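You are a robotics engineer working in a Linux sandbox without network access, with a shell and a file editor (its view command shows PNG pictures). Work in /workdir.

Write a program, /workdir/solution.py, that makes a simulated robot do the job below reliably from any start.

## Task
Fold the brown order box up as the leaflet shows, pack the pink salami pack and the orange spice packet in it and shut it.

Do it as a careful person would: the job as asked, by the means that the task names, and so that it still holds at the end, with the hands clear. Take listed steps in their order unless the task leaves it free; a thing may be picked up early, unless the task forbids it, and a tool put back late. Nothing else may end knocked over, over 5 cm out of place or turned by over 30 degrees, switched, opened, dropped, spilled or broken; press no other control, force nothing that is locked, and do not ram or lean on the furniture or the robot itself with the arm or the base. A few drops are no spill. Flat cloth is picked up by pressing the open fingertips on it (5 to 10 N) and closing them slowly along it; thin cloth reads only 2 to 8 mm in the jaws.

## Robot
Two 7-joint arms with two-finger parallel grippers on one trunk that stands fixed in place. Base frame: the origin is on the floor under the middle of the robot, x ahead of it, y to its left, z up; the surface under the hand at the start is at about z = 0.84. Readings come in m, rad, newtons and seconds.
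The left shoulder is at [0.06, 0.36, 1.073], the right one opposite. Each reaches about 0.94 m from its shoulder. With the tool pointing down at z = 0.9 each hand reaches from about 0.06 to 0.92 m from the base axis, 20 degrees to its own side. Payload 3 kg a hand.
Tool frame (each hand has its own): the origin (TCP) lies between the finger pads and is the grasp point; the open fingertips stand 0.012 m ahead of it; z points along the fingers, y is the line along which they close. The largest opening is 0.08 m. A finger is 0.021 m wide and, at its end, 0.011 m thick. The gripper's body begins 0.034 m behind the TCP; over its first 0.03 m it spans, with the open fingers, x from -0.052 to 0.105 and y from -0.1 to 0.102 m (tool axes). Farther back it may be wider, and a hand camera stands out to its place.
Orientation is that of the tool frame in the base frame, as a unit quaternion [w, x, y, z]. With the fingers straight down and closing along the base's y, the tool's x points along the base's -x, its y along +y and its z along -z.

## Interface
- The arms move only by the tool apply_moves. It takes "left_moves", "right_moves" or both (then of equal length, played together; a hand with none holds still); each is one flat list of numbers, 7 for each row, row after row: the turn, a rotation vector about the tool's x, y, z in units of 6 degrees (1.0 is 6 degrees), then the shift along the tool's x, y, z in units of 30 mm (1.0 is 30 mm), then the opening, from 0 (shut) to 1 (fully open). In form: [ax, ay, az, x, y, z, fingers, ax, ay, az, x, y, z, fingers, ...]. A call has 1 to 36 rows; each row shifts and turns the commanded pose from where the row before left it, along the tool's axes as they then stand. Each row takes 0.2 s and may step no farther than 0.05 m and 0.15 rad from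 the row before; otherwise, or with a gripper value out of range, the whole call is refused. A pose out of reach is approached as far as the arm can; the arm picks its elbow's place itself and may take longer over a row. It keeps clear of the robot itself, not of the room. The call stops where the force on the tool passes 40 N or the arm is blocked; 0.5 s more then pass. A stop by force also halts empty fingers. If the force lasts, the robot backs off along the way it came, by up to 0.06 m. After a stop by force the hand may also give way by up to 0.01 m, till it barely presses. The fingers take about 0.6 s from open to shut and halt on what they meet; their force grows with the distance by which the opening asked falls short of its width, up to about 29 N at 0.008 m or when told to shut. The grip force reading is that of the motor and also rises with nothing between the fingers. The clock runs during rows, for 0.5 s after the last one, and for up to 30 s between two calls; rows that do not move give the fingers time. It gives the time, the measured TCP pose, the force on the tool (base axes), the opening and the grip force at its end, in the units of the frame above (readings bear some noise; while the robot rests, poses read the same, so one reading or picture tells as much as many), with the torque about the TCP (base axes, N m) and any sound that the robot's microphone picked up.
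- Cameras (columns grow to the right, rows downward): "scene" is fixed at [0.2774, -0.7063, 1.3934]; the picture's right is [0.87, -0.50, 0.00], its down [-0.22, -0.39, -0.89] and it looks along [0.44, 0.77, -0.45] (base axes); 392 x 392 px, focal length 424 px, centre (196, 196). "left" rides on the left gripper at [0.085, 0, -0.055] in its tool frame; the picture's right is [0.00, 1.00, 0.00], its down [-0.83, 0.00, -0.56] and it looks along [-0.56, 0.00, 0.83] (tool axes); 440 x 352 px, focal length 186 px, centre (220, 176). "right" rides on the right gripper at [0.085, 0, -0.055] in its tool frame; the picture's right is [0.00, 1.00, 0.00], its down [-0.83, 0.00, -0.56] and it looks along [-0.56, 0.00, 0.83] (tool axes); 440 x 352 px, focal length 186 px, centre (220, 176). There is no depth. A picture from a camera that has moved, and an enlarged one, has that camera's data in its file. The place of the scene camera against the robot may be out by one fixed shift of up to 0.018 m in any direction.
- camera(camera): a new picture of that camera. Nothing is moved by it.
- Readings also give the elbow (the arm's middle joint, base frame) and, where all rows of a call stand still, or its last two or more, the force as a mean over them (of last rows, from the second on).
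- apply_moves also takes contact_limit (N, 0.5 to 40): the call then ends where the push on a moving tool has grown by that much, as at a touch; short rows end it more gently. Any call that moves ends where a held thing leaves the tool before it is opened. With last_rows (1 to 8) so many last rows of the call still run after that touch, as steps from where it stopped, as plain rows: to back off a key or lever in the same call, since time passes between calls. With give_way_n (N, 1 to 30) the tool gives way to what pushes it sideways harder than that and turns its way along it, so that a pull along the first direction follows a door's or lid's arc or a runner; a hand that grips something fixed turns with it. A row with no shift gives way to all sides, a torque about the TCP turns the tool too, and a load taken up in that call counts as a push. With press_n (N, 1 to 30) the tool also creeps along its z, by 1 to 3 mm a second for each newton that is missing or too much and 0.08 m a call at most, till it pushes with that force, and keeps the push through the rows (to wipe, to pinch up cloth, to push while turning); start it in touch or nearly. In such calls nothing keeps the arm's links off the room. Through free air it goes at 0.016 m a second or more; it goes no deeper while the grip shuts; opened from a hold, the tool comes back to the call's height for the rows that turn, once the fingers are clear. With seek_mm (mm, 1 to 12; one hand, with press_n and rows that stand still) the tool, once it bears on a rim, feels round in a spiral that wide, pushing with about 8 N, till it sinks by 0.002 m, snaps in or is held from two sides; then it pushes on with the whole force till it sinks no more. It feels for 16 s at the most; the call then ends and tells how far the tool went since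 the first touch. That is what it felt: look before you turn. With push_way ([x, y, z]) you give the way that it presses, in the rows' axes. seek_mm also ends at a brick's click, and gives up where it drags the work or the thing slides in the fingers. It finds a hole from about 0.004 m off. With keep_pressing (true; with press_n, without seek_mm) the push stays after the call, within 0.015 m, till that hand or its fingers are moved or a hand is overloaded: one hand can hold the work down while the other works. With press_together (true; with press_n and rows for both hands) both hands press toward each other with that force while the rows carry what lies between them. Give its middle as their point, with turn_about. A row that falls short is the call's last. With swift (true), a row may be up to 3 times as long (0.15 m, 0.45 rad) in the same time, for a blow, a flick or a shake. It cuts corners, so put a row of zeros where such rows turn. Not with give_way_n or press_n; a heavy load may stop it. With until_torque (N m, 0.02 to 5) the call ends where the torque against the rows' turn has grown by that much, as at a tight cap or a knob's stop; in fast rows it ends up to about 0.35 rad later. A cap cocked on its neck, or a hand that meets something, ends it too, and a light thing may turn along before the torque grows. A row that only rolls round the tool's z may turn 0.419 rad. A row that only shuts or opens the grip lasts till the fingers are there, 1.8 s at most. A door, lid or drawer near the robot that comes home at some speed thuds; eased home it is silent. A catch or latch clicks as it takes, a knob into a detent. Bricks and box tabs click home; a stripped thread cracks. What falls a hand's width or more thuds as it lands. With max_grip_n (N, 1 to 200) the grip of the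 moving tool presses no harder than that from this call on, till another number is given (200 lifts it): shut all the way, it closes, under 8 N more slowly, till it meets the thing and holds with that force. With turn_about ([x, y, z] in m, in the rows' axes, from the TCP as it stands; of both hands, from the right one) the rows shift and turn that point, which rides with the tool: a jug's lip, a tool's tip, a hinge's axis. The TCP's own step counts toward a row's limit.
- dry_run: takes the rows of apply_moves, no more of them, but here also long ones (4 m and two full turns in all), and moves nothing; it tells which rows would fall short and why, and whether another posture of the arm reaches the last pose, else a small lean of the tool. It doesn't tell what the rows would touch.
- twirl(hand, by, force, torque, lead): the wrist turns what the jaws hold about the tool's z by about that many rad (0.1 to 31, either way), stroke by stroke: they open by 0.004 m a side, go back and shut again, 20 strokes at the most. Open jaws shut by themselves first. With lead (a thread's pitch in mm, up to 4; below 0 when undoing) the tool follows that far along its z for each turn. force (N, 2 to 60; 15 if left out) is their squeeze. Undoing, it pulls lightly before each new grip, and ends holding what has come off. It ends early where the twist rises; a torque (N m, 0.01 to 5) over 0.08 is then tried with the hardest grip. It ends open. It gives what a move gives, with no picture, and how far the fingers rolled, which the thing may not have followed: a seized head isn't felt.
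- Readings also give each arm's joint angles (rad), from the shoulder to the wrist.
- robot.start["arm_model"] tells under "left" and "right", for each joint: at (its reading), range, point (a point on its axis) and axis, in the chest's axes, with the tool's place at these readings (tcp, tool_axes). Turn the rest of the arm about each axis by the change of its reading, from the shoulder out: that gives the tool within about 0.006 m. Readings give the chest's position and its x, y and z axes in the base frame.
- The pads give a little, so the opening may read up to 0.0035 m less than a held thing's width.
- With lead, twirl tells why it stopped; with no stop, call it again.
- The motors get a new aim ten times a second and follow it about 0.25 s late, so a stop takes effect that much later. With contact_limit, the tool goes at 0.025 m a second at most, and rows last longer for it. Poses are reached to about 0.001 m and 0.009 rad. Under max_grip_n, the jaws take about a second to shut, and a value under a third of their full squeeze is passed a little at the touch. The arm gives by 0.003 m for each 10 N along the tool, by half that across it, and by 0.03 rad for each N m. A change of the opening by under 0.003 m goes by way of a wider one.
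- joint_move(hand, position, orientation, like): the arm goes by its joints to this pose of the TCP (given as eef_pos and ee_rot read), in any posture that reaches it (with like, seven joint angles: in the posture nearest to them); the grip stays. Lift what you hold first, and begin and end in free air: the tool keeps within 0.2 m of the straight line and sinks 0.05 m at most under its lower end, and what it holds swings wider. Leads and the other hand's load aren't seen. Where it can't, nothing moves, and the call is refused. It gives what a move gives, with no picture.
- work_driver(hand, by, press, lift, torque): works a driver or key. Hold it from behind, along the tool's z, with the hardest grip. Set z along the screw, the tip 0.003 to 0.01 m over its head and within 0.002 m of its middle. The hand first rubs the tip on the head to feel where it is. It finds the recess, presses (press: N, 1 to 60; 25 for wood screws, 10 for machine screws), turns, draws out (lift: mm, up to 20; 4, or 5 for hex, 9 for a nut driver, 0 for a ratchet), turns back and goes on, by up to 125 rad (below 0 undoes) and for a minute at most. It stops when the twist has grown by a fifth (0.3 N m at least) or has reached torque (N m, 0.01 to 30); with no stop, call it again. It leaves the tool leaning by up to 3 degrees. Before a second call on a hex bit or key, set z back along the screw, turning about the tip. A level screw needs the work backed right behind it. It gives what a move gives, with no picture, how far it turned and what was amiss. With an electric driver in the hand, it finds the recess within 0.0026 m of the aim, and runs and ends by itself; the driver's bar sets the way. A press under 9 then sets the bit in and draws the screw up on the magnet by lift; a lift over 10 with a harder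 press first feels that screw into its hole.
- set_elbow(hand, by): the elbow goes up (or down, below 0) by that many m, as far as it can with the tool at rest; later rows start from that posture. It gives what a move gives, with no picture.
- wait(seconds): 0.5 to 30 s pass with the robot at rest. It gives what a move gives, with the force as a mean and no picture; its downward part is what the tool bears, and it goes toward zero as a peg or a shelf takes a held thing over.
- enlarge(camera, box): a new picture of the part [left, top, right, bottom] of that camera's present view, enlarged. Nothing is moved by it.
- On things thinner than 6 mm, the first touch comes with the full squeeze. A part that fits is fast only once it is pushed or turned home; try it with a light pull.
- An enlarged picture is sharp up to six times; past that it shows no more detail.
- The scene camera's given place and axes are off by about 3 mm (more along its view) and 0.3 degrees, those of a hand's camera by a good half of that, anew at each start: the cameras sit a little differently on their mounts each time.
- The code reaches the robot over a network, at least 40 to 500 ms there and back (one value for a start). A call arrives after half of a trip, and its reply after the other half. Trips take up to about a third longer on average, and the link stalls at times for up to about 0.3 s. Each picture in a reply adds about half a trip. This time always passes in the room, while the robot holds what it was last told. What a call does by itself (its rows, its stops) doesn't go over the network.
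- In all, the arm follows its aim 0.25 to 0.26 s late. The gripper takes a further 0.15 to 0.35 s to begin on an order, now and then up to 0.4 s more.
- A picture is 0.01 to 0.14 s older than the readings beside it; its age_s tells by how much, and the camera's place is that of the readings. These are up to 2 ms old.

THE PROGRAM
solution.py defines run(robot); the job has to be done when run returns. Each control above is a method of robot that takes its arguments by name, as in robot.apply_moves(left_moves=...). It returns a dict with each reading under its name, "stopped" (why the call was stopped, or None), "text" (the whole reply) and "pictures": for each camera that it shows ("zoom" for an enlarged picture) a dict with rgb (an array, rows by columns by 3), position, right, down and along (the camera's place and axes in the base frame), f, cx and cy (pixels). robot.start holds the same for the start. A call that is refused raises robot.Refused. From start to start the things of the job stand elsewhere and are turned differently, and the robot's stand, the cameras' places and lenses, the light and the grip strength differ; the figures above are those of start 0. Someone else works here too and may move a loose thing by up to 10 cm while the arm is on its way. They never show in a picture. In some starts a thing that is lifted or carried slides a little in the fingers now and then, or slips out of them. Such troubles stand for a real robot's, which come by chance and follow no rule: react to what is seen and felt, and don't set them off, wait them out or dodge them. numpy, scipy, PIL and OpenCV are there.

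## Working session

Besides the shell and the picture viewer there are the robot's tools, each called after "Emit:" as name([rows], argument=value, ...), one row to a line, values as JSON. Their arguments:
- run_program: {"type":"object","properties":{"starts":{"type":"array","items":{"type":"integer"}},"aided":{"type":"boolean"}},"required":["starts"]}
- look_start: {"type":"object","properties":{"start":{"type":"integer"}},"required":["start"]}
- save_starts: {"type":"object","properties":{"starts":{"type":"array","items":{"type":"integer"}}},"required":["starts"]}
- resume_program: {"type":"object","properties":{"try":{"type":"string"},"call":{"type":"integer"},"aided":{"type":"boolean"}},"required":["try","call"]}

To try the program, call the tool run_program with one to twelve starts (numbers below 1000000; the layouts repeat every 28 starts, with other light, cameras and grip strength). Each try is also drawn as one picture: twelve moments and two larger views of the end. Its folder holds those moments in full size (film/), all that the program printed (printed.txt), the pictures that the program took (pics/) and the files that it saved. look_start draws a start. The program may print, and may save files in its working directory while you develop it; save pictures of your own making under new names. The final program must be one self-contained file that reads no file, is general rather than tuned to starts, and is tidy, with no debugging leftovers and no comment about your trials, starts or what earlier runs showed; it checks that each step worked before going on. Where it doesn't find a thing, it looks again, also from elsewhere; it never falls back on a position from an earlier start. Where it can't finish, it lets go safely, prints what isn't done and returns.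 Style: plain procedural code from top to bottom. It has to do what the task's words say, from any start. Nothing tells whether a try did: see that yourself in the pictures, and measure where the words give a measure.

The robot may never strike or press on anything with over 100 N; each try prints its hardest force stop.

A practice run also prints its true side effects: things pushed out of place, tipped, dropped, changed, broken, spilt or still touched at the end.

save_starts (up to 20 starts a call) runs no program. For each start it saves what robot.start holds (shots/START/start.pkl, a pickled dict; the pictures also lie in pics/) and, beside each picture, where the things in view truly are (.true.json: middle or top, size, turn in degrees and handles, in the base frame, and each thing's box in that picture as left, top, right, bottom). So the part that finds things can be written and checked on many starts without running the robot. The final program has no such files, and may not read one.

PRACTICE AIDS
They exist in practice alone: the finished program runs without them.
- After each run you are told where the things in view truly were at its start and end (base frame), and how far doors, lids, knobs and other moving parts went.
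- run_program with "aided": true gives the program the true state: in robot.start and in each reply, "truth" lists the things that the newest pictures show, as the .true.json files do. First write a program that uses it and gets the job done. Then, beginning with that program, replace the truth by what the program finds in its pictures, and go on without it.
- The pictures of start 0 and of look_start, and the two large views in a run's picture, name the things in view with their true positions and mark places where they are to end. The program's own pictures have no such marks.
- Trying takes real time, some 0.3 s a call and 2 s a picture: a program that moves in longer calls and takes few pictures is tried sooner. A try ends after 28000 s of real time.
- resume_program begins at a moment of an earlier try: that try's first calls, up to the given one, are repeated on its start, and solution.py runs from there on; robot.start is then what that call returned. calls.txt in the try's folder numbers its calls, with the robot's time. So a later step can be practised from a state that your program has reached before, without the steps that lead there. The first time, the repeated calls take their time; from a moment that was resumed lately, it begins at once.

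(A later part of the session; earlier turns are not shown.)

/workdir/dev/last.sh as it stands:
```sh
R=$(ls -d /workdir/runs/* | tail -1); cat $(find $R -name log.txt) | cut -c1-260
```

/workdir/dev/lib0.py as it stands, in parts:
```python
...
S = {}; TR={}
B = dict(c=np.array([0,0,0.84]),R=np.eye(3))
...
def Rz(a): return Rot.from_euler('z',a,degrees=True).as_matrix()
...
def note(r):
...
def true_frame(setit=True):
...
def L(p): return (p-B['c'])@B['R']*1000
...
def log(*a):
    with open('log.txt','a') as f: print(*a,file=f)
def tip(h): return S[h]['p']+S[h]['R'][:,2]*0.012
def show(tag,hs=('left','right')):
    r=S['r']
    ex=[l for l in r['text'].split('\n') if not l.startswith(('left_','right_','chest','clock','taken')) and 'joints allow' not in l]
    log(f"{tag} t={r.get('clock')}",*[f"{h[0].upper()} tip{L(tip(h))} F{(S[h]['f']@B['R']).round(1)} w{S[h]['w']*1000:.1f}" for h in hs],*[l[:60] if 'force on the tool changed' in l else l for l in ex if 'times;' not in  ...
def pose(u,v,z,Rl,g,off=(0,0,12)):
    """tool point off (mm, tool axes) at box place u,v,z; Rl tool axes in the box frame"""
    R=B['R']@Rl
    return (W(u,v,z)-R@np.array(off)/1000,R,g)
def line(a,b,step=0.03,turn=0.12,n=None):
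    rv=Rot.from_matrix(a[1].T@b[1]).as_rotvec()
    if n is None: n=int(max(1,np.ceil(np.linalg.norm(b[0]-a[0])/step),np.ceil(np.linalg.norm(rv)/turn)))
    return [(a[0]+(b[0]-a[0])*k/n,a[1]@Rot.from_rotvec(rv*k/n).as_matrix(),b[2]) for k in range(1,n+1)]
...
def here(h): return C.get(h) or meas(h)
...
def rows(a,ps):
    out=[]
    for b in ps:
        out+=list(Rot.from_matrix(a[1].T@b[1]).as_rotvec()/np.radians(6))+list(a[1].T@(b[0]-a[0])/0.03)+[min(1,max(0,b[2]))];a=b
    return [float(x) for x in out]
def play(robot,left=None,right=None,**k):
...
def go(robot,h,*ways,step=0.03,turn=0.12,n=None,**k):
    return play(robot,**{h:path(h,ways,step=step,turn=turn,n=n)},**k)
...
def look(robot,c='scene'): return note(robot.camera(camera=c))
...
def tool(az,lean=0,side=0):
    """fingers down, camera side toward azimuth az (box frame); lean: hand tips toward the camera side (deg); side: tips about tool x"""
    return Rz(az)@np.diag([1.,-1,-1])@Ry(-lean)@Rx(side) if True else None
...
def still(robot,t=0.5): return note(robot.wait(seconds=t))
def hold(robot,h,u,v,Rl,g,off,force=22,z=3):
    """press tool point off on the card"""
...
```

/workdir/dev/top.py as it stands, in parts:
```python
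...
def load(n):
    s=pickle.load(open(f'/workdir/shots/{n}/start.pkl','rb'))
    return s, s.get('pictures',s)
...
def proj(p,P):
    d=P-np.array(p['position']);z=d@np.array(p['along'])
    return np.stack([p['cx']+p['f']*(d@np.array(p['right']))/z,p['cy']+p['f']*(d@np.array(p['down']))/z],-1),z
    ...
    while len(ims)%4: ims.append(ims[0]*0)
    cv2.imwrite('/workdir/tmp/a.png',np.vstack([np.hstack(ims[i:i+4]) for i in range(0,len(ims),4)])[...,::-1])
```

Emit:
run_program(starts=[20], aided=true)

```text
start 20: the program crashed; ended at 60 s after 32 calls; force stops 5, the hardest at 60 N; side effects: none; picture: runs/019_start20/film.png
truly, at the start (base frame, m): brown order box middle [0.639, 0.192, 0.841], turned -93.0 degrees; pink salami pack middle [0.704, -0.237, 0.853], turned 81.0 degrees; brown order box inside top [0.643, 0.192, 0.843], turned -93.0 degrees; orange spice packet middle [0.625, -0.213, 0.852], turned 72.0 degrees; small steel tray middle [0.665, -0.228, 0.846], turned 77.0 degrees; brown order box front wall middle [0.562, 0.196, 0.841], turned to 0.0 degrees (shut 90.0, open 0.0); order box leaflet middle [0.877, -0.215, 0.973], turned -90.0 degrees; brown order box left front ear middle [0.569, 0.301, 0.841], turned to -0.0 degrees (shut 90.0, open 0.0); brown order box right front ear middle [0.558, 0.091, 0.841], turned to -0.0 degrees (shut 90.0, open 0.0); brown order box left outer wall middle [0.645, 0.311, 0.841], turned to -0.0 degrees (shut 90.0, open 0.0); brown order box left wall top middle [0.647, 0.345, 0.841], turned to -0.0 degrees (shut 90.0, open 0.0); brown order box right outer wall middle [0.632, 0.073, 0.841], turned to -0.0 degrees (shut 90.0, open 0.0); brown order box left inner wall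 middle [0.649, 0.378, 0.841], turned to -0.0 degrees (shut 90.0, open 0.0); brown order box back wall middle [0.716, 0.188, 0.841], turned to -0.0 degrees (shut 90.0, open 0.0); brown order box left back ear middle [0.72, 0.293, 0.841], turned to 0.0 degrees (shut 90.0, open 0.0); brown order box right wall top middle [0.631, 0.039, 0.841], turned to -0.0 degrees (shut 90.0, open 0.0)
truly, at the end (base frame, m): brown order box middle [0.639, 0.192, 0.841], turned -93.0 degrees; pink salami pack middle [0.704, -0.237, 0.853], turned 81.0 degrees; brown order box inside top [0.643, 0.192, 0.843], turned -93.0 degrees; orange spice packet middle [0.625, -0.213, 0.852], turned 72.0 degrees; brown order box left lid wing middle [0.796, 0.283, 0.841], turned to 0.0 degrees (shut 90.0, open 0.0); brown order box tuck flap middle [0.863, 0.18, 0.841], turned to -0.0 degrees (shut 90.0, open 0.0); brown order box lid middle [0.791, 0.184, 0.841], turned to -0.0 degrees (shut 90.0, open 0.0); small steel tray middle [0.665, -0.228, 0.846], turned 77.0 degrees; brown order box left back ear middle [0.72, 0.293, 0.841], turned to 0.0 degrees (shut 90.0, open 0.0); brown order box right inner wall middle [0.629, 0.007, 0.841], turned to -0.0 degrees (shut 90.0, open 0.0); brown order box back wall middle [0.716, 0.188, 0.841], turned to -0.0 degrees (shut 90.0, open 0.0); brown order box right wall top middle [0.631, 0.039, 0.841], turned to -0.0 degrees (shut 90.0, open 0.0); brown order box right lid wing middle [0.785, 0.085, 0.841], turned to 0.0 degrees (shut 90.0, open 0.0); brown order box left outer wall middle [0.645, 0.311, 0.841], turned to -0.0 degrees (shut 90.0, open 0.0); brown order box left wall top middle [0.647, 0.345, 0.841], turned to -0.0 degrees (shut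 90.0, open 0.0); brown order box right outer wall middle [0.632, 0.073, 0.841], turned to -0.0 degrees (shut 90.0, open 0.0)
truly, parts that move: brown order box front wall turns from 90 (shut) to 0 (open) degrees: 0 at the start, 0 to 0 on the way, 0 at the end; brown order box left front ear turns from 90 (shut) to 0 (open) degrees: -0 at the start, -0 to -0 on the way, -0 at the end; brown order box right front ear turns from 90 (shut) to 0 (open) degrees: -0 at the start, -0 to -0 on the way, -0 at the end; brown order box left outer wall turns from 90 (shut) to 0 (open) degrees: -0 at the start, -0 to -0 on the way, -0 at the end; brown order box left wall top turns from 90 (shut) to 0 (open) degrees: -0 at the start, -0 to -0 on the way, -0 at the end; brown order box right outer wall turns from 90 (shut) to 0 (open) degrees: -0 at the start, -0 to -0 on the way, -0 at the end; brown order box left inner wall turns from 90 (shut) to 0 (open) degrees: -0 at the start, -0 to -0 on the way, -0 at the end; brown order box back wall turns from 90 (shut) to 0 (open) degrees: -0 at the start, -0 to -0 on the way, -0 at the end
Traceback (most recent call last):
  File "solution.py", line 124, in run
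    t=robot.dry_run(right_moves=rows(a,ps))['text']
      ~~~~~~~~~~~~~^^^^^^^^^^^^^^^^^^^^^^^^
Refused: moves must be a list of 7 to 252 entries
```

```bash
cd /workdir; sh dev/last.sh
```

```text
0 0 0 right hand would fall short: row 19, 20, 21, 22, 23, 24, 25, 26, 27, 28, 29, 30, 31 (row 19: the arm would meet the other arm; short by 0.01 m and 0.0 rad; no clear posture reaches the last pose from here)
near t=9.2 L tip[-19.7   4.3  -1.3] F[ 0.4  0.5 -1.5] w14.2 R tip[187.9 -19.2   0.8] F[ 7.4 -0.1 -1.2] w0.1 stops so far: 1, the hardest at 60 N stopped in row 6 (left hand): the force on the tool passed its limit at 60 N (the readings are from after the stop)
0 0 -60 right hand would fall short: row 5, 6, 7, 8, 9, 10, 11, 12, 13, 14, 15, 16, 17, 18, 19, 20, 21, 22, 23, 24, 25, 26, 27, 28, 29, 30, 31 (row 5: the arm would meet the other arm; short by 0.006 m and 0.0 rad; no clear posture reaches the last pose from
near t=12.0 L tip[-19.9   3.7  -0.4] F[ 0.4 -0.3 -0.9] w0.0 R tip[263.2 -94.2   1.7] F[ 0.4 -0.6  0.1] w0.1 stops so far: 1, the hardest at 60 N |  | box [ -42.   29. -119.] yaw -93.0 tilt 0
0 0 0 right hand would fall short: row 30, 31 (row 30: the arm would meet the other arm; short by 0.006 m and 0.0 rad; no clear posture reaches the last pose from here; it does with the tool turned by [0.262, 0.0, 0.0] rad about the base axes)
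near t=18.7 L tip[-43.2   9.9  -3. ] F[-3.9  0.8 -1. ] w0.0 R tip[56.5 -3.7 -2.7] F[-2.3 -1.3 -0.3] w0.1 stops so far: 2, the hardest at 60 N stopped in row 10 (left hand): the force on the tool passed its limit at 59 N (the readings are from after the stop) (
0 0 0 right hand would fall short: row 30, 31 (row 30: the arm would meet the other arm; short by 0.005 m and 0.0 rad; no clear posture reaches the last pose from here; it does with the tool turned by [0.157, 0.14, 0.175] rad about the base axes)
near t=23.9 L tip[-60.   15.4  -4.3] F[-1.  -0.2 -0.3] w0.0 R tip[38.2 -1.2  0.7] F[-0.8  1.  -1.1] w0.1 stops so far: 3, the hardest at 60 N stopped in row 10 (left hand): the force on the tool passed its limit at 46 N (the readings are from after the stop) (
1 0 0 every row is in reach
near t=34.2 L tip[-83.9  21.7  -1.1] F[-2.5 -0.5 -1. ] w0.0 R tip[20.5  1.  -1.9] F[-0.9 -1.2 -0.6] w0.1 stops so far: 4, the hardest at 60 N stopped in row 11 (left hand): the force on the tool passed its limit at 52 N (the readings are from after the stop) (
1 0 -140 every row is in reach
near t=39.5 L tip[-81.5  21.9  -0.2] F[0.1 0.2 1. ] w0.0 R tip[   3.  -139.3    0.1] F[-0.7 -0.1 -0.4] w0.1 stops so far: 4, the hardest at 60 N |  | box [ -42.   29. -119.] yaw -93.0 tilt 0
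1 -30 0 every row is in reach
near t=45.9 L tip[-81.7  21.8  -0.4] F[ 0.9 -0.1  0.7] w0.0 R tip[-26.8   0.4  -0.1] F[0.4 0.1 0.1] w0.1 stops so far: 4, the hardest at 60 N |  | box [ -42.   29. -119.] yaw -93.0 tilt 0
1 -30 0 every row is in reach
near t=52.6 L tip[-101.7   24.2    2.1] F[ 1.1 -0.3  0.3] w0.0 R tip[ 2.6  2.1 -2.2] F[1.3 1.9 1.2] w0.1 stops so far: 5, the hardest at 60 N stopped in row 12 (left hand): the force on the tool passed its limit at 48 N (the readings are from after the stop) (
```

```bash
cd /workdir
cat > dev/e.py <<'E'
def run(robot):
    import re
    note(robot.start); B['c']=np.array([0.61,0.15,0.84+0.10]);B['R']=Rz(-90)
    D=[]
    park=pose(400,-150,60,tool(-90),0); lpark=pose(-350,-100,60,tool(-90),0)
    G=dict(step=0.048,turn=0.145)
    for i,(Lp,Ts) in enumerate([((0,0,tool(-90)),[((0,0),tool(-90)),((0,-60),tool(-90,side=-25)),((0,-60),tool(-90,side=25)),((-100,-200),tool(-90))]),
             ((0,0,tool(180,lean=35)),[((-100,0),tool(-90)),((-150,-140),tool(-90)),((-150,0),tool(-90,lean=45))]),
             ((0,260,tool(-90)),[((-40,0),tool(-90)),((-100,0),tool(-50,lean=30)),((-100,0),tool(-90,lean=45))]),
             ((0,-30,tool(-90,side=25)),[((-50,0),tool(-90)),((-100,0),tool(0,lean=30))])]):
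        go(robot,'right',park,**G)
        go(robot,'left',pose(Lp[0],Lp[1],0,Lp[2],0),**G); ql=dict(S['left']); todo=[]
        for (u,v),T in Ts:
            go(robot,'right',pose(380,v-40,0,T,0),**G)
            a=here('right');ps=line(a,pose(u,v,0,T,0),n=36)
            t=robot.dry_run(right_moves=rows(a,ps))['text']
            m=re.search(r'rows? (\d+)',t); n=int(m.group(1))-1 if m else 35
            log(i,u,v,L(ps[n][0]),re.sub(r'row [\d, ]+\(','(',t)[:110]); todo.append((a,ps[n],bool(m)))
        go(robot,'left',lpark,**G)
        for a,b,m in todo:
            go(robot,'right',a,b,**G); D.append((m,ql,dict(S['right'])))
        pickle.dump((D,robot.start['arm_model'],robot.start['chest position']),open('d.pkl','wb'))
E
cat dev/lib0.py dev/e.py > solution.py
cat > dev/arm.py <<'E'
import numpy as np,pickle
from scipy.spatial.transform import Rotation as Rot
s=pickle.load(open('/workdir/shots/14/start.pkl','rb'));AM=s['arm_model'];CH=np.array(s['chest position'])
def fk(h,q):
    m=AM[h];R=np.eye(3);t=CH.copy();P=[];A=[]
    for i in range(7):
        p=np.array(m['point'][i]);a=np.array(m['axis'][i]);a=a/np.linalg.norm(a)
        P.append(R@p+t);A.append(R@a)
        r=Rot.from_rotvec(a*(q[i]-m['at'][i])).as_matrix()
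        t=t+R@(p-r@p);R=R@r
    return R@np.array(m['tcp'])+t,R@np.array(m['tool_axes']).T,np.array(P),np.array(A)
def ik(h,p,R,q0,it=60):
    q=np.array(q0,float);lim=np.array(AM[h]['range'])
    for k in range(it):
        tp,tR,P,A=fk(h,q)
        e=np.r_[p-tp,0.3*Rot.from_matrix(R@tR.T).as_rotvec()]
        if np.linalg.norm(e)<2e-4: break
        J=np.r_[np.cross(A,tp-P).T,0.3*A.T]
        n=np.linalg.norm(e); e=e*min(1,0.05/n)
        q=np.clip(q+J.T@np.linalg.solve(J@J.T+1e-4*np.eye(6),e),lim[:,0],lim[:,1])
    tp,tR,P,A=fk(h,q)
    return q,np.linalg.norm(np.r_[p-tp,0.3*Rot.from_matrix(R@tR.T).as_rotvec()])
def spheres(h,q):
    tp,tR,P,A=fk(h,q);out=[]
    f=A[4]*np.sign(A[4]@(P[4]-P[3]));b=A[5]*(1 if h=='right' else -1);z=tR[:,2]
    def cap(a,c,r,name):
        for t in np.linspace(0,1,max(2,int(np.linalg.norm(c-a)/0.015))): out.append((*(a+(c-a)*t),r,name))
    cap(P[3]-.06*A[3],P[3]+.06*A[3],.06,4);cap(P[4]-.31*f,P[4]-.21*f,.06,5)
    cap(P[4]-.2*f+.07*b,P[4]-.04*f+.08*b,.03,5.5);cap(P[4]+.07*b,P[4]+.071*b,.05,5.7)
    cap(P[4]-.01*b,P[4]+.05*b,.05,6);cap(tp-.26*z,tp-.14*z,.045,7)
    return np.array(out)
def gap(ql,qr):
    a=spheres('left',ql);b=spheres('right',qr)
    d=np.linalg.norm(a[:,None,:3]-b[None,:,:3],axis=2)-a[:,None,3]-b[None,:,3]
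    i,j=np.unravel_index(d.argmin(),d.shape);return d[i,j]*1000,a[i,4],b[j,4]
E
```

```text
(no output)
```

Emit:
run_program(starts=[20], aided=true)

```text
start 20: the program ran to its end; ended at 108 s after 48 calls; force stops 0; side effects: none; picture: runs/020_start20/film.png
truly, at the start (base frame, m): brown order box middle [0.639, 0.192, 0.841], turned -93.0 degrees; pink salami pack middle [0.704, -0.237, 0.853], turned 81.0 degrees; brown order box inside top [0.643, 0.192, 0.843], turned -93.0 degrees; orange spice packet middle [0.625, -0.213, 0.852], turned 72.0 degrees; small steel tray middle [0.665, -0.228, 0.846], turned 77.0 degrees; brown order box front wall middle [0.562, 0.196, 0.841], turned to 0.0 degrees (shut 90.0, open 0.0); order box leaflet middle [0.877, -0.215, 0.973], turned -90.0 degrees; brown order box left front ear middle [0.569, 0.301, 0.841], turned to -0.0 degrees (shut 90.0, open 0.0); brown order box right front ear middle [0.558, 0.091, 0.841], turned to -0.0 degrees (shut 90.0, open 0.0); brown order box left outer wall middle [0.645, 0.311, 0.841], turned to -0.0 degrees (shut 90.0, open 0.0); brown order box left wall top middle [0.647, 0.345, 0.841], turned to -0.0 degrees (shut 90.0, open 0.0); brown order box right outer wall middle [0.632, 0.073, 0.841], turned to -0.0 degrees (shut 90.0, open 0.0); brown order box left inner wall middle [0.649, 0.378, 0.841], turned to -0.0 degrees (shut 90.0, open 0.0); brown order box back wall middle [0.716, 0.188, 0.841], turned to -0.0 degrees (shut 90.0, open 0.0); brown order box left back ear middle [0.72, 0.293, 0.841], turned to 0.0 degrees (shut 90.0, open 0.0); brown order box right wall top middle [0.631, 0.039, 0.841], turned to -0.0 degrees (shut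 90.0, open 0.0)
truly, at the end (base frame, m): brown order box middle [0.639, 0.192, 0.841], turned -93.0 degrees; pink salami pack middle [0.704, -0.237, 0.853], turned 81.0 degrees; brown order box inside top [0.643, 0.192, 0.843], turned -93.0 degrees; orange spice packet middle [0.625, -0.213, 0.852], turned 72.0 degrees; brown order box right wall top middle [0.631, 0.039, 0.841], turned to -0.0 degrees (shut 90.0, open 0.0); brown order box right inner wall middle [0.629, 0.007, 0.841], turned to -0.0 degrees (shut 90.0, open 0.0); brown order box right outer wall middle [0.632, 0.073, 0.841], turned to -0.0 degrees (shut 90.0, open 0.0); brown order box right front ear middle [0.558, 0.091, 0.841], turned to -0.0 degrees (shut 90.0, open 0.0); brown order box right back ear middle [0.708, 0.083, 0.841], turned to 0.0 degrees (shut 90.0, open 0.0); brown order box front wall middle [0.562, 0.196, 0.841], turned to 0.0 degrees (shut 90.0, open 0.0); brown order box back wall middle [0.716, 0.188, 0.841], turned to -0.0 degrees (shut 90.0, open 0.0); brown order box right lid wing middle [0.785, 0.085, 0.841], turned to 0.0 degrees (shut 90.0, open 0.0); brown order box left inner wall middle [0.649, 0.378, 0.841], turned to -0.0 degrees (shut 90.0, open 0.0); brown order box left wall top middle [0.647, 0.345, 0.841], turned to -0.0 degrees (shut 90.0, open 0.0); brown order box left front ear middle [0.569, 0.301, 0.841], turned to -0.0 degrees (shut 90.0, open 0.0); brown order box lid middle [0.791, 0.184, 0.841], turned to -0.0 degrees (shut 90.0, open 0.0)
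truly, parts that move: brown order box front wall turns from 90 (shut) to 0 (open) degrees: 0 at the start, 0 to 0 on the way, 0 at the end; brown order box left front ear turns from 90 (shut) to 0 (open) degrees: -0 at the start, -0 to -0 on the way, -0 at the end; brown order box right front ear turns from 90 (shut) to 0 (open) degrees: -0 at the start, -0 to -0 on the way, -0 at the end; brown order box left outer wall turns from 90 (shut) to 0 (open) degrees: -0 at the start, -0 to -0 on the way, -0 at the end; brown order box left wall top turns from 90 (shut) to 0 (open) degrees: -0 at the start, -0 to -0 on the way, -0 at the end; brown order box right outer wall turns from 90 (shut) to 0 (open) degrees: -0 at the start, -0 to -0 on the way, -0 at the end; brown order box left inner wall turns from 90 (shut) to 0 (open) degrees: -0 at the start, -0 to -0 on the way, -0 at the end; brown order box back wall turns from 90 (shut) to 0 (open) degrees: -0 at the start, -0 to -0 on the way, -0 at the end
```

```bash
cd /workdir; sh dev/last.sh; cd dev; cat > t.py <<'E'
from arm import *
import glob
np.set_printoptions(precision=2,suppress=True,linewidth=200)
D,_,_=pickle.load(open(sorted(glob.glob('../runs/*/d.pkl'))[-1],'rb'))
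for m,l,r in D:
    print(m,np.round(gap(l['q'],r['q']),1),(fk('right',r['q'])[0]-r['p'])*1000,np.array(l['q']),np.array(r['q']), ik('right',r['p'],r['R'],AM['right']['at'])[0])
E
python3 t.py
```

```text
0 0 0 [126.7 -13.3  12. ] right hand would fall short: (row 24: the arm would meet the other arm; short by 0.009 m and 0.0 rad; no clear
0 0 -60 [ 57.8 -65.6  10.9] right hand would fall short: (row 31: the arm would meet the other arm; short by 0.011 m and 0.0 rad; no clear
0 0 -60 [248.3 -86.7  10.9] right hand would fall short: (row 12: the arm would meet the other arm; short by 0.011 m and 0.0 rad; no clear
0 -100 -200 [ 100.  -216.7   12. ] right hand would fall short: (row 21: the arm would meet the other arm; short by 0.011 m and 0.0 rad; no clear
1 -100 0 [ 60.  -13.3  12. ] right hand would fall short: (row 24: the arm would meet the other arm; short by 0.013 m and 0.0 rad; no clear
1 -150 -140 [  11.9 -152.2   12. ] right hand would fall short: (row 25: the arm would meet the other arm; short by 0.005 m and 0.0 rad; no clear
1 -150 0 [-17.5 -18.5   8.5] right hand would fall short: (row 27: the arm would meet the other arm; short by 0.009 m and 0.0 rad; no clear
2 -40 0 [ 76.7 -11.1  12. ] right hand would fall short: (row 26: the arm would meet the other arm; short by 0.012 m and 0.0 rad; no clear
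2 -100 0 [ 23.9 -14.6  10.4] right hand would fall short: (row 27: the arm would meet the other arm; short by 0.007 m and 0.0 rad; no clear
2 -100 0 [ -6.7 -16.3   8.5] right hand would fall short: (row 29: the arm would meet the other arm; short by 0.013 m and 0.0 rad; no clear
3 -50 0 [153.1 -18.9  12. ] right hand would fall short: (row 19: the arm would meet the other arm; short by 0.012 m and 0.0 rad; no clear
3 -100 0 [119.3 -17.8  10.4] right hand would fall short: (row 20: the arm would meet the other arm; short by 0.003 m and 0.0 rad; no clear
True [0.2 5.7 5.7] [ 0.45 -0.17  0.39] [ 0.18  0.26  0.2   2.05 -0.07  0.83  0.41] [ 0.44  0.46  0.2   1.75 -0.11  0.94  0.69] [ 0.47  0.46  0.17  1.75 -0.09  0.94  0.67]
True [2.7 5.7 5.7] [0.3  0.47 0.59] [ 0.18  0.26  0.2   2.05 -0.07  0.83  0.41] [0.41 0.4  0.33 1.96 0.4  0.55 0.37] [0.46 0.4  0.27 1.96 0.44 0.56 0.34]
True [17.1  5.7  7. ] [0.05 0.76 0.34] [ 0.18  0.26  0.2   2.05 -0.07  0.83  0.41] [ 0.51  0.25  0.12  2.05 -0.42  1.15  0.86] [ 0.44  0.26  0.19  2.05 -0.44  1.15  0.87]
True [27.7  5.5  7. ] [ 0.2  -0.2   0.05] [ 0.18  0.26  0.2   2.05 -0.07  0.83  0.41] [ 0.67  0.1   0.22  2.28 -0.04  0.77  0.91] [ 0.55  0.1   0.34  2.28 -0.05  0.77  0.92]
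True [-13.4   5.7   5.7] [-0.15  0.25 -0.43] [ 0.16  0.25  0.08  2.13  0.84  0.81 -1.95] [-1.63 -0.98  1.98  1.5   0.93  1.28  0.23] [ 0.54  0.58  0.19  1.55 -0.12  1.01  0.76]
True [9.5 5.5 7. ] [0.07 0.49 0.24] [ 0.16  0.25  0.08  2.13  0.84  0.81 -1.95] [-1.22 -0.92  1.85  1.78  0.95  1.23  0.35] [ 0.63  0.41  0.3   1.85 -0.15  0.92  0.99]
True [26.8  6.   7. ] [-0.02  0.16 -0.02] [ 0.16  0.25  0.08  2.13  0.84  0.81 -1.95] [-1.28 -1.32  1.83  1.69  1.02  0.55  0.46] [ 0.81  0.59  0.04  1.68 -1.16  0.63  1.73]
True [-5.1  5.5  5.7] [-0.35  0.69 -0.13] [ 0.21  1.18  0.06  0.5  -0.05  1.47  0.24] [-1.64 -0.96  1.98  1.53  0.9   1.26  0.21] [ 0.52  0.56  0.19  1.59 -0.12  1.01  0.75]
True [7.4 4.  5.7] [-0.24  0.42  0.47] [ 0.21  1.18  0.06  0.5  -0.05  1.47  0.24] [-1.5  -0.84  2.12  1.79  1.23  0.56 -0.69] [ 0.56  0.51  0.17  1.89 -0.33  0.24  0.29]
True [-19.3   4.    7. ] [-0.75  0.86  0.19] [ 0.21  1.18  0.06  0.5  -0.05  1.47  0.24] [-1.27 -1.33  1.82  1.71  1.04  0.55  0.43] [ 0.79  0.57  0.04  1.7  -1.18  0.62  1.75]
True [6.7 5.7 5.7] [-0.02  0.93  0.03] [ 0.14  0.17  0.16  2.23  0.61  0.72 -0.17] [-1.59 -0.79  1.98  1.78  0.8   1.14  0.12] [ 0.45  0.41  0.16  1.83 -0.09  0.92  0.65]
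True [63.9  5.7  5.7] [0.05 0.75 0.27] [ 0.14  0.17  0.16  2.23  0.61  0.72 -0.17] [-1.84 -0.53  2.31  1.91  1.16  0.91 -1.76] [ 0.3   0.39  0.29  1.97  0.61  0.6  -1.49]
```

```bash
cd /workdir
cat > dev/chk.py <<'E'
from arm import *
exec(open('/workdir/dev/lib0.py').read())
import cv2
def poly(pts,step=4):
    pts=np.array(pts,float);lo,hi=pts.min(0),pts.max(0)
    g=np.stack(np.meshgrid(np.arange(lo[0],hi[0],step),np.arange(lo[1],hi[1],step)),-1).reshape(-1,2)
    g=[p for p in g if cv2.pointPolygonTest(pts.astype('f4'),tuple(p),False)>0]
    for a,b in zip(pts,np.roll(pts,-1,0)): g+=list(np.linspace(a,b,int(np.linalg.norm(b-a)/2)+2))
    g=np.array(g);return np.c_[g,np.full(len(g),1.5)]
rect=lambda u0,u1,v0,v1:[(u0,v0),(u1,v0),(u1,v1),(u0,v1)]
EAR=[(85,49.5),(124,49.5),(127.5,53),(127.5,88.5),(102,103.5),(85,104.5)]
WING=[(77,109),(90,112),(100,117),(110,125),(120,136),(128,147),(128,172),(77,190)]
PAN={'base':(None,None,None,poly(rect(-88,88,-46,46))),
 'FW':('base',(0,-46.4),(-1,0),poly(rect(-85,85,-107.5,-46.4))),'BW':('base',(0,46.4),(1,0),poly(rect(-85,85,46.4,107.3))),
 'LID':('BW',(0,107.3),(1,0),poly(rect(-77,77,107.3,197))),'TF':('LID',(0,197),(1,0),poly([(-72,197),(72,197),(72,232),(66,245),(52,251),(-52,251),(-66,245),(-72,232)]))}
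for n,s_ in (('L',-1),('R',1)):
    m=lambda P,t=1:poly([(s_*u,t*v) for u,v in P])
    PAN[n+'FE']=('FW',(s_*84.9,0),(0,-s_),m(EAR,-1));PAN[n+'BE']=('BW',(s_*84.9,0),(0,-s_),m(EAR));PAN[n+'LW']=('LID',(s_*77,0),(0,-s_),m(WING))
    PAN[n+'OW']=('base',(s_*88.3,0),(0,-s_),m(rect(88.3,149.3,-48,48)));PAN[n+'WT']=(n+'OW',(s_*149.3,0),(0,-s_),m(rect(149.3,156.1,-44,44)));PAN[n+'IW']=(n+'WT',(s_*156.1,0),(0,-s_),m(rect(156.1,216,-43,43)))
def card(A):
    T={};out={}
    for n,(par,pv,ax,P) in PAN.items():
        if par is None: R,t=np.eye(3),np.zeros(3)
        else:
            r=Rot.from_rotvec(np.r_[ax,0]*np.radians(A.get(n,0))).as_matrix();p=np.r_[pv,1.5];R0,t0=T[par];R,t=R0@r,t0+R0@(p-r@p)
        T[n]=(R,t);out[n]=P@R.T+t
    return out
def parts(g):
    w=g*40;o={'body':(-22,22,-102,102,46,120),'bulge':(-31,31,-35,35,70,120),'block':(-52,-30,-25,25,52,95),'cam':(72,110,-15,15,60,97),'stalk':(30,80,-5,5,78,110),'wrist':(-44,44,-44,44,120,280)}
    for s_,n in ((1,'+'),(-1,'-')):
        f=lambda a,b:tuple(sorted((s_*(w+a),s_*(w+b))))
        o['pad'+n]=(-9,9,*f(0,14),0,19);o['mid'+n]=(-10,10,*f(8,21),19,31);o['up'+n]=(-10,10,*f(13,26),31,46)
    return o
def local(P,ps):
    q=(P-L(ps[0]))@(B['R'].T@ps[1]);return np.c_[q[:,:2],12-q[:,2]]
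def bdist(q,b):
    b=np.array(b).reshape(3,2);d=np.maximum(b[:,0]-q,q-b[:,1]);return (np.linalg.norm(np.maximum(d,0),axis=1)+np.minimum(d.max(1),0)).min()
def surf(ps):
    o={}
    for n,b in parts(ps[2]).items():
        g=np.stack(np.meshgrid(*[np.linspace(b[2*i],b[2*i+1],int((b[2*i+1]-b[2*i])/9)+2) for i in range(3)]),-1).reshape(-1,3)
        o[n]=np.c_[g[:,:2],12-g[:,2]]@(B['R'].T@ps[1]).T+L(ps[0])
    return o
def near(ps,pts,lim=10,skip=()):
    out=[]
    for n,P in pts.items():
        q=local(P,ps)
        d=sorted((bdist(q,b),k) for k,b in parts(ps[2]).items())
        out+=[(round(x),k,n) for x,k in d[:2] if x<lim and n not in skip]
    return ' '.join(f'{k}/{n}={x}' for x,k,n in sorted(out)[:6])
Q={h:AM[h]['at'] for h in AM}
def check(tag,A,**H):
    s=tag+': ';pts=card(A)
    for h,ps in H.items():
        q=AM[h]['at'];p0,R0,_,_=fk(h,q)
        for b in line((p0,R0,0),ps,step=0.05,turn=0.2): q,e=ik(h,b[0],b[1],q,8)
        q,e=ik(h,ps[0],ps[1],q);Q[h]=q
        low=min((P[:,2].min(),k) for k,P in surf(ps).items() if k[:3] not in('pad','mid'))
        s+=f"{h[0].upper()}[{'OK' if e<1e-3 else 'FAR%.0f'%(e*1000)} j4={q[3]:.2f} low {low[1]} {low[0]:.0f} | {near(ps,pts)}] "
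    if len(H)==2: s+='arms %.0f hands %s'%(gap(Q['left'],Q['right'])[0],near(H['left'],surf(H['right']),30)[:40])
    print(s)
def frame(x,y,a): B['c']=np.array([x,y,.84]);B['R']=Rz(a)
E
cd dev; cat > t.py <<'E'
from chk import *
T=tool(-90)
for x,y,a in ((.58,.25,-55),(.64,.25,-55),(.60,.36,-55),(.64,.2,-70),(.62,.3,-30)):
    frame(x,y,a);print(x,y,a)
    for side,u in ((0,40),(-18,40)):
        H=pose(u,0,3,tool(-90,side=side),0)
        for th in (0,80):
            c,s=np.cos(np.radians(th)),np.sin(np.radians(th))
            check(f'lift {side} {th}',dict(FW=62,BW=th),left=pose(10,46+205*c,205*s-10*s,T,0,(9,0,12)),right=H)
E
python3 t.py
```

```text
0.58 0.25 -55
lift 0 0: L[OK j4=1.35 low up+ 31 | pad+/TF=0 pad-/TF=0] R[OK j4=0.87 low up+ 34 | pad+/base=2 pad-/base=2 cam/FW=8] arms 18 hands 
lift 0 80: L[OK j4=1.89 low up+ 223 | pad+/TF=0 pad-/TF=0] R[OK j4=0.87 low up+ 34 | pad+/base=2 pad-/base=2 block/BW=4 block/LID=5 cam/FW=8] arms 28 hands cam/wrist=-11 stalk/wrist=-1
lift -18 0: L[OK j4=1.35 low up+ 31 | pad+/TF=0 pad-/TF=0] R[OK j4=1.00 low body 15 | pad-/base=-2 cam/FW=0 pad+/base=1] arms 74 hands 
lift -18 80: L[OK j4=1.89 low up+ 223 | pad+/TF=0 pad-/TF=0] R[OK j4=1.00 low body 15 | pad-/base=-2 cam/FW=0 pad+/base=1 block/BW=2 block/RBE=4 block/LID=5] arms 77 hands body/wrist=25
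0.64 0.25 -55
lift 0 0: L[OK j4=0.77 low up+ 31 | pad+/TF=0 pad-/TF=0] R[FAR34 j4=0.19 low up+ 34 | pad+/base=2 pad-/base=2 cam/FW=8] arms 40 hands 
lift 0 80: L[OK j4=1.63 low up+ 223 | pad+/TF=0 pad-/TF=0] R[FAR34 j4=0.19 low up+ 34 | pad+/base=2 pad-/base=2 block/BW=4 block/LID=5 cam/FW=8] arms 48 hands cam/wrist=-11 stalk/wrist=-1
lift -18 0: L[OK j4=0.77 low up+ 31 | pad+/TF=0 pad-/TF=0] R[FAR80 j4=0.25 low body 15 | pad-/base=-2 cam/FW=0 pad+/base=1] arms 89 hands 
lift -18 80: L[OK j4=1.63 low up+ 223 | pad+/TF=0 pad-/TF=0] R[FAR80 j4=0.25 low body 15 | pad-/base=-2 cam/FW=0 pad+/base=1 block/BW=2 block/RBE=4 block/LID=5] arms 111 hands body/wrist=25
0.6 0.36 -55
lift 0 0: L[OK j4=1.10 low up+ 31 | pad+/TF=0 pad-/TF=0] R[FAR316 j4=2.18 low up+ 34 | pad+/base=2 pad-/base=2 cam/FW=8] arms 184 hands 
lift 0 80: L[OK j4=1.82 low up+ 223 | pad+/TF=0 pad-/TF=0] R[FAR316 j4=2.18 low up+ 34 | pad+/base=2 pad-/base=2 block/BW=4 block/LID=5 cam/FW=8] arms 249 hands cam/wrist=-11 stalk/wrist=-1
lift -18 0: L[OK j4=1.10 low up+ 31 | pad+/TF=0 pad-/TF=0] R[FAR107 j4=1.12 low body 15 | pad-/base=-2 cam/FW=0 pad+/base=1] arms 122 hands 
lift -18 80: L[OK j4=1.82 low up+ 223 | pad+/TF=0 pad-/TF=0] R[FAR107 j4=1.12 low body 15 | pad-/base=-2 cam/FW=0 pad+/base=1 block/BW=2 block/RBE=4 block/LID=5] arms 116 hands body/wrist=25
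0.64 0.2 -70
lift 0 0: L[FAR34 j4=0.13 low up+ 31 | pad+/TF=0 pad-/TF=0] R[OK j4=0.90 low up+ 34 | pad+/base=2 pad-/base=2 cam/FW=8] arms -12 hands 
lift 0 80: L[OK j4=1.53 low up+ 223 | pad+/TF=0 pad-/TF=0] R[OK j4=0.90 low up+ 34 | pad+/base=2 pad-/base=2 block/BW=4 block/LID=5 cam/FW=8] arms 28 hands cam/wrist=-11 stalk/wrist=-1
lift -18 0: L[FAR34 j4=0.13 low up+ 31 | pad+/TF=0 pad-/TF=0] R[OK j4=1.12 low body 15 | pad-/base=-2 cam/FW=0 pad+/base=1] arms 46 hands 
lift -18 80: L[OK j4=1.53 low up+ 223 | pad+/TF=0 pad-/TF=0] R[OK j4=1.12 low body 15 | pad-/base=-2 cam/FW=0 pad+/base=1 block/BW=2 block/RBE=4 block/LID=5] arms 77 hands body/wrist=25
0.62 0.3 -30
lift 0 0: L[OK j4=1.49 low up+ 31 | pad+/TF=0 pad-/TF=0] R[FAR308 j4=0.10 low up+ 34 | pad+/base=2 pad-/base=2 cam/FW=8] arms 168 hands 
lift 0 80: L[OK j4=1.85 low up+ 223 | pad+/TF=0 pad-/TF=0] R[FAR308 j4=0.10 low up+ 34 | pad+/base=2 pad-/base=2 block/BW=4 block/LID=5 cam/FW=8] arms 220 hands cam/wrist=-11 stalk/wrist=-1
lift -18 0: L[OK j4=1.49 low up+ 31 | pad+/TF=0 pad-/TF=0] R[FAR302 j4=0.10 low body 15 | pad-/base=-2 cam/FW=0 pad+/base=1] arms 170 hands 
lift -18 80: L[OK j4=1.85 low up+ 223 | pad+/TF=0 pad-/TF=0] R[FAR302 j4=0.10 low body 15 | pad-/base=-2 cam/FW=0 pad+/base=1 block/BW=2 block/RBE=4 block/LID=5] arms 221 hands body/wrist=25
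```

```bash
cd /workdir/dev; cat > t.py <<'E'
from top import *
ims=[]
for n in range(28):
    s,pics=load(n)
    xs=np.arange(0.62,0.40,-0.002);ys=np.arange(0.55,-0.25,-0.004)
    P=np.stack(np.broadcast_arrays(xs[:,None],ys[None],0.84),-1);o=[]
    for c in ('left','right'):
        p=pics[c];uv,z=proj(p,P)
        o.append(cv2.remap(np.ascontiguousarray(p['rgb']),uv[...,0].astype('f4')-.5,uv[...,1].astype('f4')-.5,1))
    out=np.hstack(o)
    for x in (0.5,0.55): out[int(round((0.62-x)/.002)),::8]=(255,0,0)
    cv2.putText(out,str(n)+' %.2f %.2f'%(pics['left']['position'][0],pics['right']['position'][0]),(5,16),0,0.5,(0,255,0),2);ims.append(out)
cv2.imwrite('/workdir/tmp/a.png',np.vstack([np.hstack(ims[i:i+4]) for i in range(0,len(ims),4)])[...,::-1])
E
python3 t.py
```

```text
(no output)
```

View /workdir/tmp/a.png

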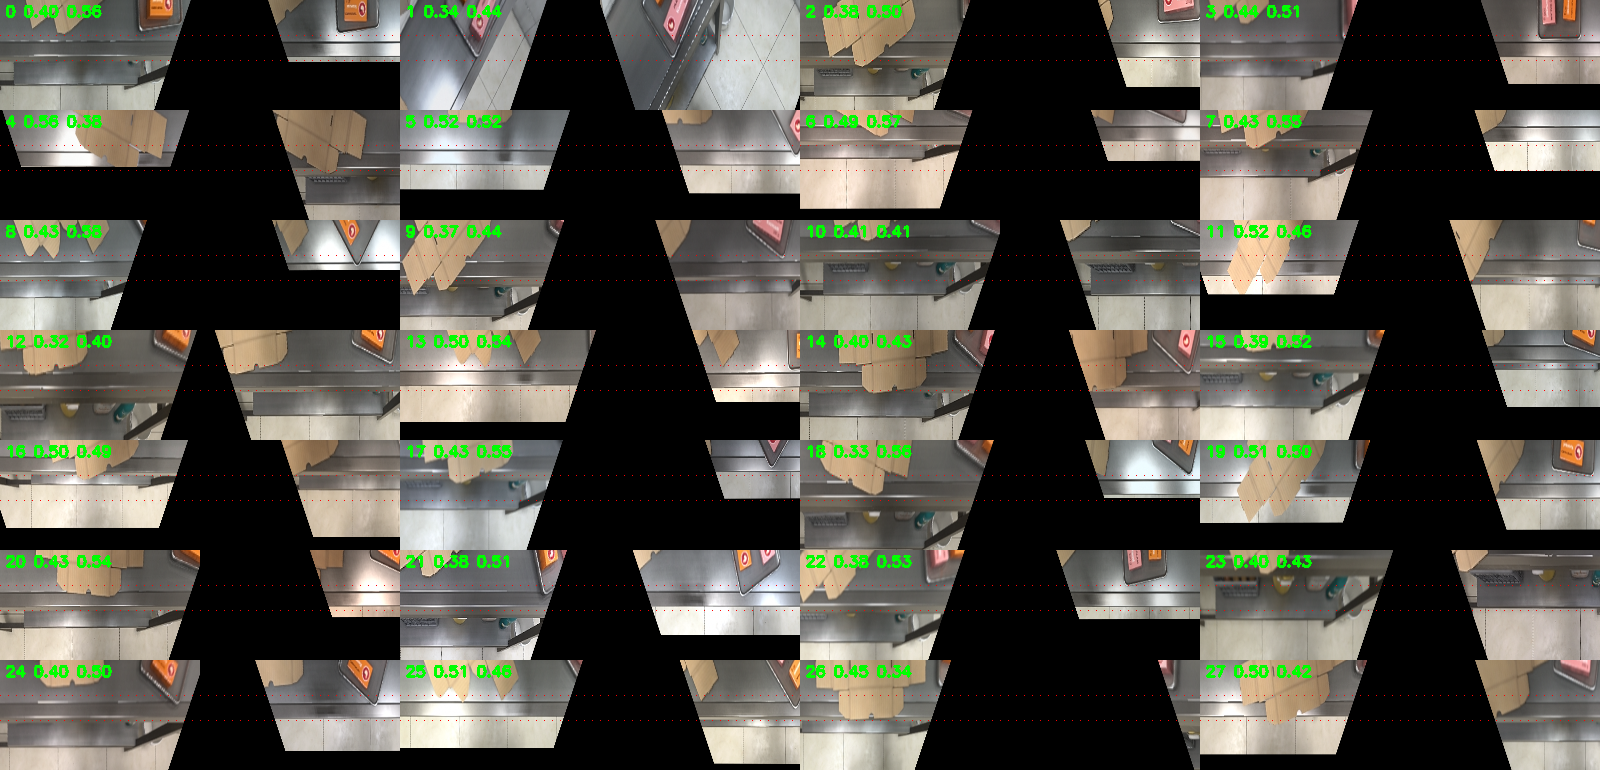

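```bash
cd /workdir
cat >> dev/lib0.py <<'E'
def R2(a): return np.array([[np.cos(a),-np.sin(a)],[np.sin(a),np.cos(a)]])
SHOULDER={'left':np.array([.06,.36]),'right':np.array([.06,-.36])}
HALF=[(12,-107.5),(85,-107.5),(102,-103.5),(127.5,-88.5),(127.5,-48),(149,-48),(216,-41.5),(216,41.5),(149,48),(127.5,48),(127.5,88.5),(102,103.5),(100,117),(128,147),(128,172),(77,190),(72,197),(72,232),(66,245),(52,251)]
OUT=np.array(HALF+[(-u,v) for u,v in HALF[::-1]],float)
COM=np.array([0,50.]);RHO=120.
PUSH=[(s*u,v,s*a,b) for s in(1,-1) for u,v,a,b in [(40,251,0,-1),(72,222,-1,0),(128,160,-1,0),(108,179,-.33,-.94),(127.5,-72,-1,0),(65,-107.5,0,1),(216,-22,-1,0),(216,22,-1,0),(198,42,0,-1),(198,-42,0,1),(155,44,0,-1),(155,-44,0,1)]]+[(0,251,0,-1)]
def pushed(c,a,k,s):
    """blank pose after pushing edge place k by s mm"""
    p=np.array(PUSH[k][:2])-COM;n=np.array(PUSH[k][2:],float);m=p[0]*n[1]-p[1]*n[0]
    t=s/(1+m*m/RHO**2);w=t*m/RHO**2
    com=c+R2(a)@COM+R2(a+w/2)@n*t*np.sinc(w/2/np.pi)
    return com-R2(a+w)@COM,a+w
def plan_push(c,a,cg,ag,bad):
    cost=lambda c,a:np.sum((c+R2(a)@COM-cg-R2(ag)@COM)**2)+(RHO*(a-ag))**2*1.5+bad(c,a)
    best=(cost(c,a)*0.9,None,0)
    for k in range(len(PUSH)):
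        for s in (6,12,20,30,45,60,80,100,125,150):
            c2,a2=pushed(c,a,k,s)
            if max(np.linalg.norm(x+R2(y)@(np.array(PUSH[k][:2])-20*np.array(PUSH[k][2:]))-SHOULDER['left']*1000) for x,y in((c,a),(c2,a2)))>790 or abs(a2-a)>0.6 or bad(c2,a2)>bad(c,a)+300: break
            best=min(best,(cost(c2,a2),k,s),key=lambda b:b[0])
    return best[1:]
def do_push(robot,k,s,z=0.6):
    c,a=B['c'][:2]*1000,np.arctan2(B['R'][1,0],B['R'][0,0]);Rw=Rz(180)@np.diag([1.,-1,-1])
    def at(s,gap,z):
        c2,a2=pushed(c,a,k,s);n=R2(a2)@PUSH[k][2:];p=c2+R2(a2)@PUSH[k][:2]-n*(gap+9*abs(n[0])+14*abs(n[1]))
        return (np.r_[p/1000,0.84+(z+12)/1000],Rw,0)
    go(robot,'left',at(0,8,40),step=0.045); go(robot,'left',at(0,8,6),at(0,8,z),step=0.02)
    play(robot,left=[at(0,0,z)]+[at(x,0,z) for x in np.linspace(0,s,int(s/12)+2)[1:]]+[at(s,0,z),at(s,6,z),at(s,8,40)])
    return pushed(c,a,k,s)
def arrange(robot,cg,ag,edge,tray):
    def bad(c,a):
        P=c+OUT@R2(a).T
        return 100*max(0,135-np.linalg.norm(P-tray,axis=1).min())**2+100*max(0,edge+60-(c+R2(a)@COM)[0])**2
    for i in range(14):
        look(robot);true_frame();c,a=B['c'][:2]*1000,np.arctan2(B['R'][1,0],B['R'][0,0])
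        log('blank',c,np.degrees(a))
        if np.linalg.norm(c-cg)<9 and abs(a-ag)<0.07: break
        k,s=plan_push(c,a,cg,ag,bad)
        if k is None: break
        c2,a2=do_push(robot,k,s); log('  push',PUSH[k],s,'expect',c2,round(np.degrees(a2)))
def cs(a): return np.cos(np.radians(a)),np.sin(np.radians(a))
E
cat > dev/e.py <<'E'
def run(robot):
    note(robot.start); look(robot); true_frame()
    arrange(robot,np.array([570,200.]),np.radians(-58),503,np.array([639,-165.]))
    # back chain
    T=tool(180); off=(0,14,12) if (T[:,1]@[0,-1,0])>0 else (0,-14,12)
    go(robot,'left',pose(20,262,60,T,0,off),step=0.045)
    H=tool(-90,lean=25)
    go(robot,'right',pose(60,-20,120,H,0),pose(45,0,40,H,0),step=0.045)
    hold(robot,'right',45,0,H,0,(9,0,12),24)
    P=lambda r,z,g=0,off=off:pose(20,46.4+r,z,T,g,off)
    go(robot,'left',P(213,8),step=0.02); go(robot,'left',P(213,-4),step=0.003,contact_limit=2); z0=L(tip('left'))[2]; show('table',['left'])
    go(robot,'left',P(213,z0+.6)); show('up',['left'])
    go(robot,'left',P(198,z0+.6),contact_limit=2,step=0.002); Lm=L(S['left']['p']+S['left']['R']@np.array(off)/1000)[1]-46.4; show('edge %.1f'%Lm,['left'])
    d=2.5
    go(robot,'left',P(Lm-d,z0+.6),step=0.001); still(robot); show('pushed')
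    a0=0
    for a in (2,5,10,16,24,35,50,70):
        play(robot,left=[P(Lm*cs(t)[0]-d,z0+.6+(Lm-min(14,max(0,t-20)))*cs(t)[1]) for t in np.linspace(a0,a,5)[1:]]); still(robot); show('  %d'%a,['left']); a0=a
    look(robot); show('',[])
E
cat dev/lib0.py dev/e.py > solution.py
```

```text
(no output)
```

Emit:
run_program(starts=[14], aided=true)

```text
start 14: the program ran to its end; ended at 61 s after 49 calls; force stops 0; side effects: none; picture: runs/021_start14/film.png
truly, at the start (base frame, m): brown order box middle [0.607, 0.181, 0.841], turned -86.0 degrees; pink salami pack middle [0.621, -0.201, 0.853], turned -22.0 degrees; brown order box inside top [0.611, 0.181, 0.843], turned -86.0 degrees; orange spice packet middle [0.662, -0.13, 0.852], turned -31.0 degrees; small steel tray middle [0.639, -0.165, 0.846], turned -26.0 degrees; brown order box right inner wall middle [0.619, -0.004, 0.841], turned to -0.0 degrees (shut 90.0, open 0.0); brown order box right wall top middle [0.617, 0.028, 0.841], turned to -0.0 degrees (shut 90.0, open 0.0); brown order box right front ear middle [0.539, 0.071, 0.841], turned to -0.0 degrees (shut 90.0, open 0.0); brown order box left front ear middle [0.525, 0.281, 0.841], turned to -0.0 degrees (shut 90.0, open 0.0); brown order box right outer wall middle [0.615, 0.062, 0.841], turned to -0.0 degrees (shut 90.0, open 0.0); brown order box left outer wall middle [0.599, 0.3, 0.841], turned to -0.0 degrees (shut 90.0, open 0.0); brown order box front wall middle [0.531, 0.176, 0.841], turned to 0.0 degrees (shut 90.0, open 0.0); brown order box left wall top middle [0.597, 0.334, 0.841], turned to -0.0 degrees (shut 90.0, open 0.0); brown order box left inner wall middle [0.595, 0.366, 0.841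], turned to -0.0 degrees (shut 90.0, open 0.0); brown order box right back ear middle [0.689, 0.081, 0.841], turned to 0.0 degrees (shut 90.0, open 0.0); brown order box left back ear middle [0.676, 0.291, 0.841], turned to 0.0 degrees (shut 90.0, open 0.0)
truly, at the end (base frame, m): brown order box middle [0.563, 0.203, 0.841], turned -57.0 degrees; pink salami pack middle [0.621, -0.201, 0.853], turned -22.0 degrees; brown order box inside top [0.566, 0.205, 0.843], turned -57.0 degrees; orange spice packet middle [0.662, -0.13, 0.852], turned -31.0 degrees; brown order box right outer wall middle [0.627, 0.103, 0.842], turned to 0.0 degrees (shut 90.0, open 0.0); brown order box back wall middle [0.628, 0.244, 0.841], turned to -0.0 degrees (shut 90.0, open 0.0); brown order box front wall middle [0.498, 0.162, 0.842], turned to 0.0 degrees (shut 90.0, open 0.0); brown order box right back ear middle [0.683, 0.155, 0.842], turned to 0.0 degrees (shut 90.0, open 0.0); brown order box right front ear middle [0.556, 0.074, 0.842], turned to 0.0 degrees (shut 90.0, open 0.0); brown order box right wall top middle [0.645, 0.074, 0.842], turned to -0.0 degrees (shut 90.0, open 0.0); brown order box right inner wall middle [0.663, 0.046, 0.842], turned to -0.0 degrees (shut 90.0, open 0.0); brown order box lid middle [0.691, 0.285, 0.842], turned to 0.0 degrees (shut 90.0, open 0.0); brown order box right lid wing middle [0.744, 0.201, 0.842], turned to 0.0 degrees (shut 90.0, open 0.0); brown order box left outer wall middle [0.498, 0.303, 0.842], turned to 0.0 degrees (shut 90.0, open 0.0); brown order box left back ear middle [0.569, 0.332, 0.842], turned to 0.0 degrees (shut 90.0, open 0.0); brown order box left front ear middle [0.442, 0.251, 0.842], turned to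 0.0 degrees (shut 90.0, open 0.0)
truly, parts that move: brown order box right inner wall turns from 90 (shut) to 0 (open) degrees: -0 at the start, -0 to -0 on the way, -0 at the end; brown order box right wall top turns from 90 (shut) to 0 (open) degrees: -0 at the start, -0 to -0 on the way, -0 at the end; brown order box right front ear turns from 90 (shut) to 0 (open) degrees: -0 at the start, -0 to -0 on the way, 0 at the end; brown order box left front ear turns from 90 (shut) to 0 (open) degrees: -0 at the start, -0 to -0 on the way, 0 at the end; brown order box right outer wall turns from 90 (shut) to 0 (open) degrees: -0 at the start, -0 to -0 on the way, 0 at the end; brown order box left outer wall turns from 90 (shut) to 0 (open) degrees: -0 at the start, -0 to -0 on the way, 0 at the end; brown order box front wall turns from 90 (shut) to 0 (open) degrees: 0 at the start, 0 to 0 on the way, 0 at the end; brown order box left wall top turns from 90 (shut) to 0 (open) degrees: -0 at the start, -0 to -0 on the way, 0 at the end
```

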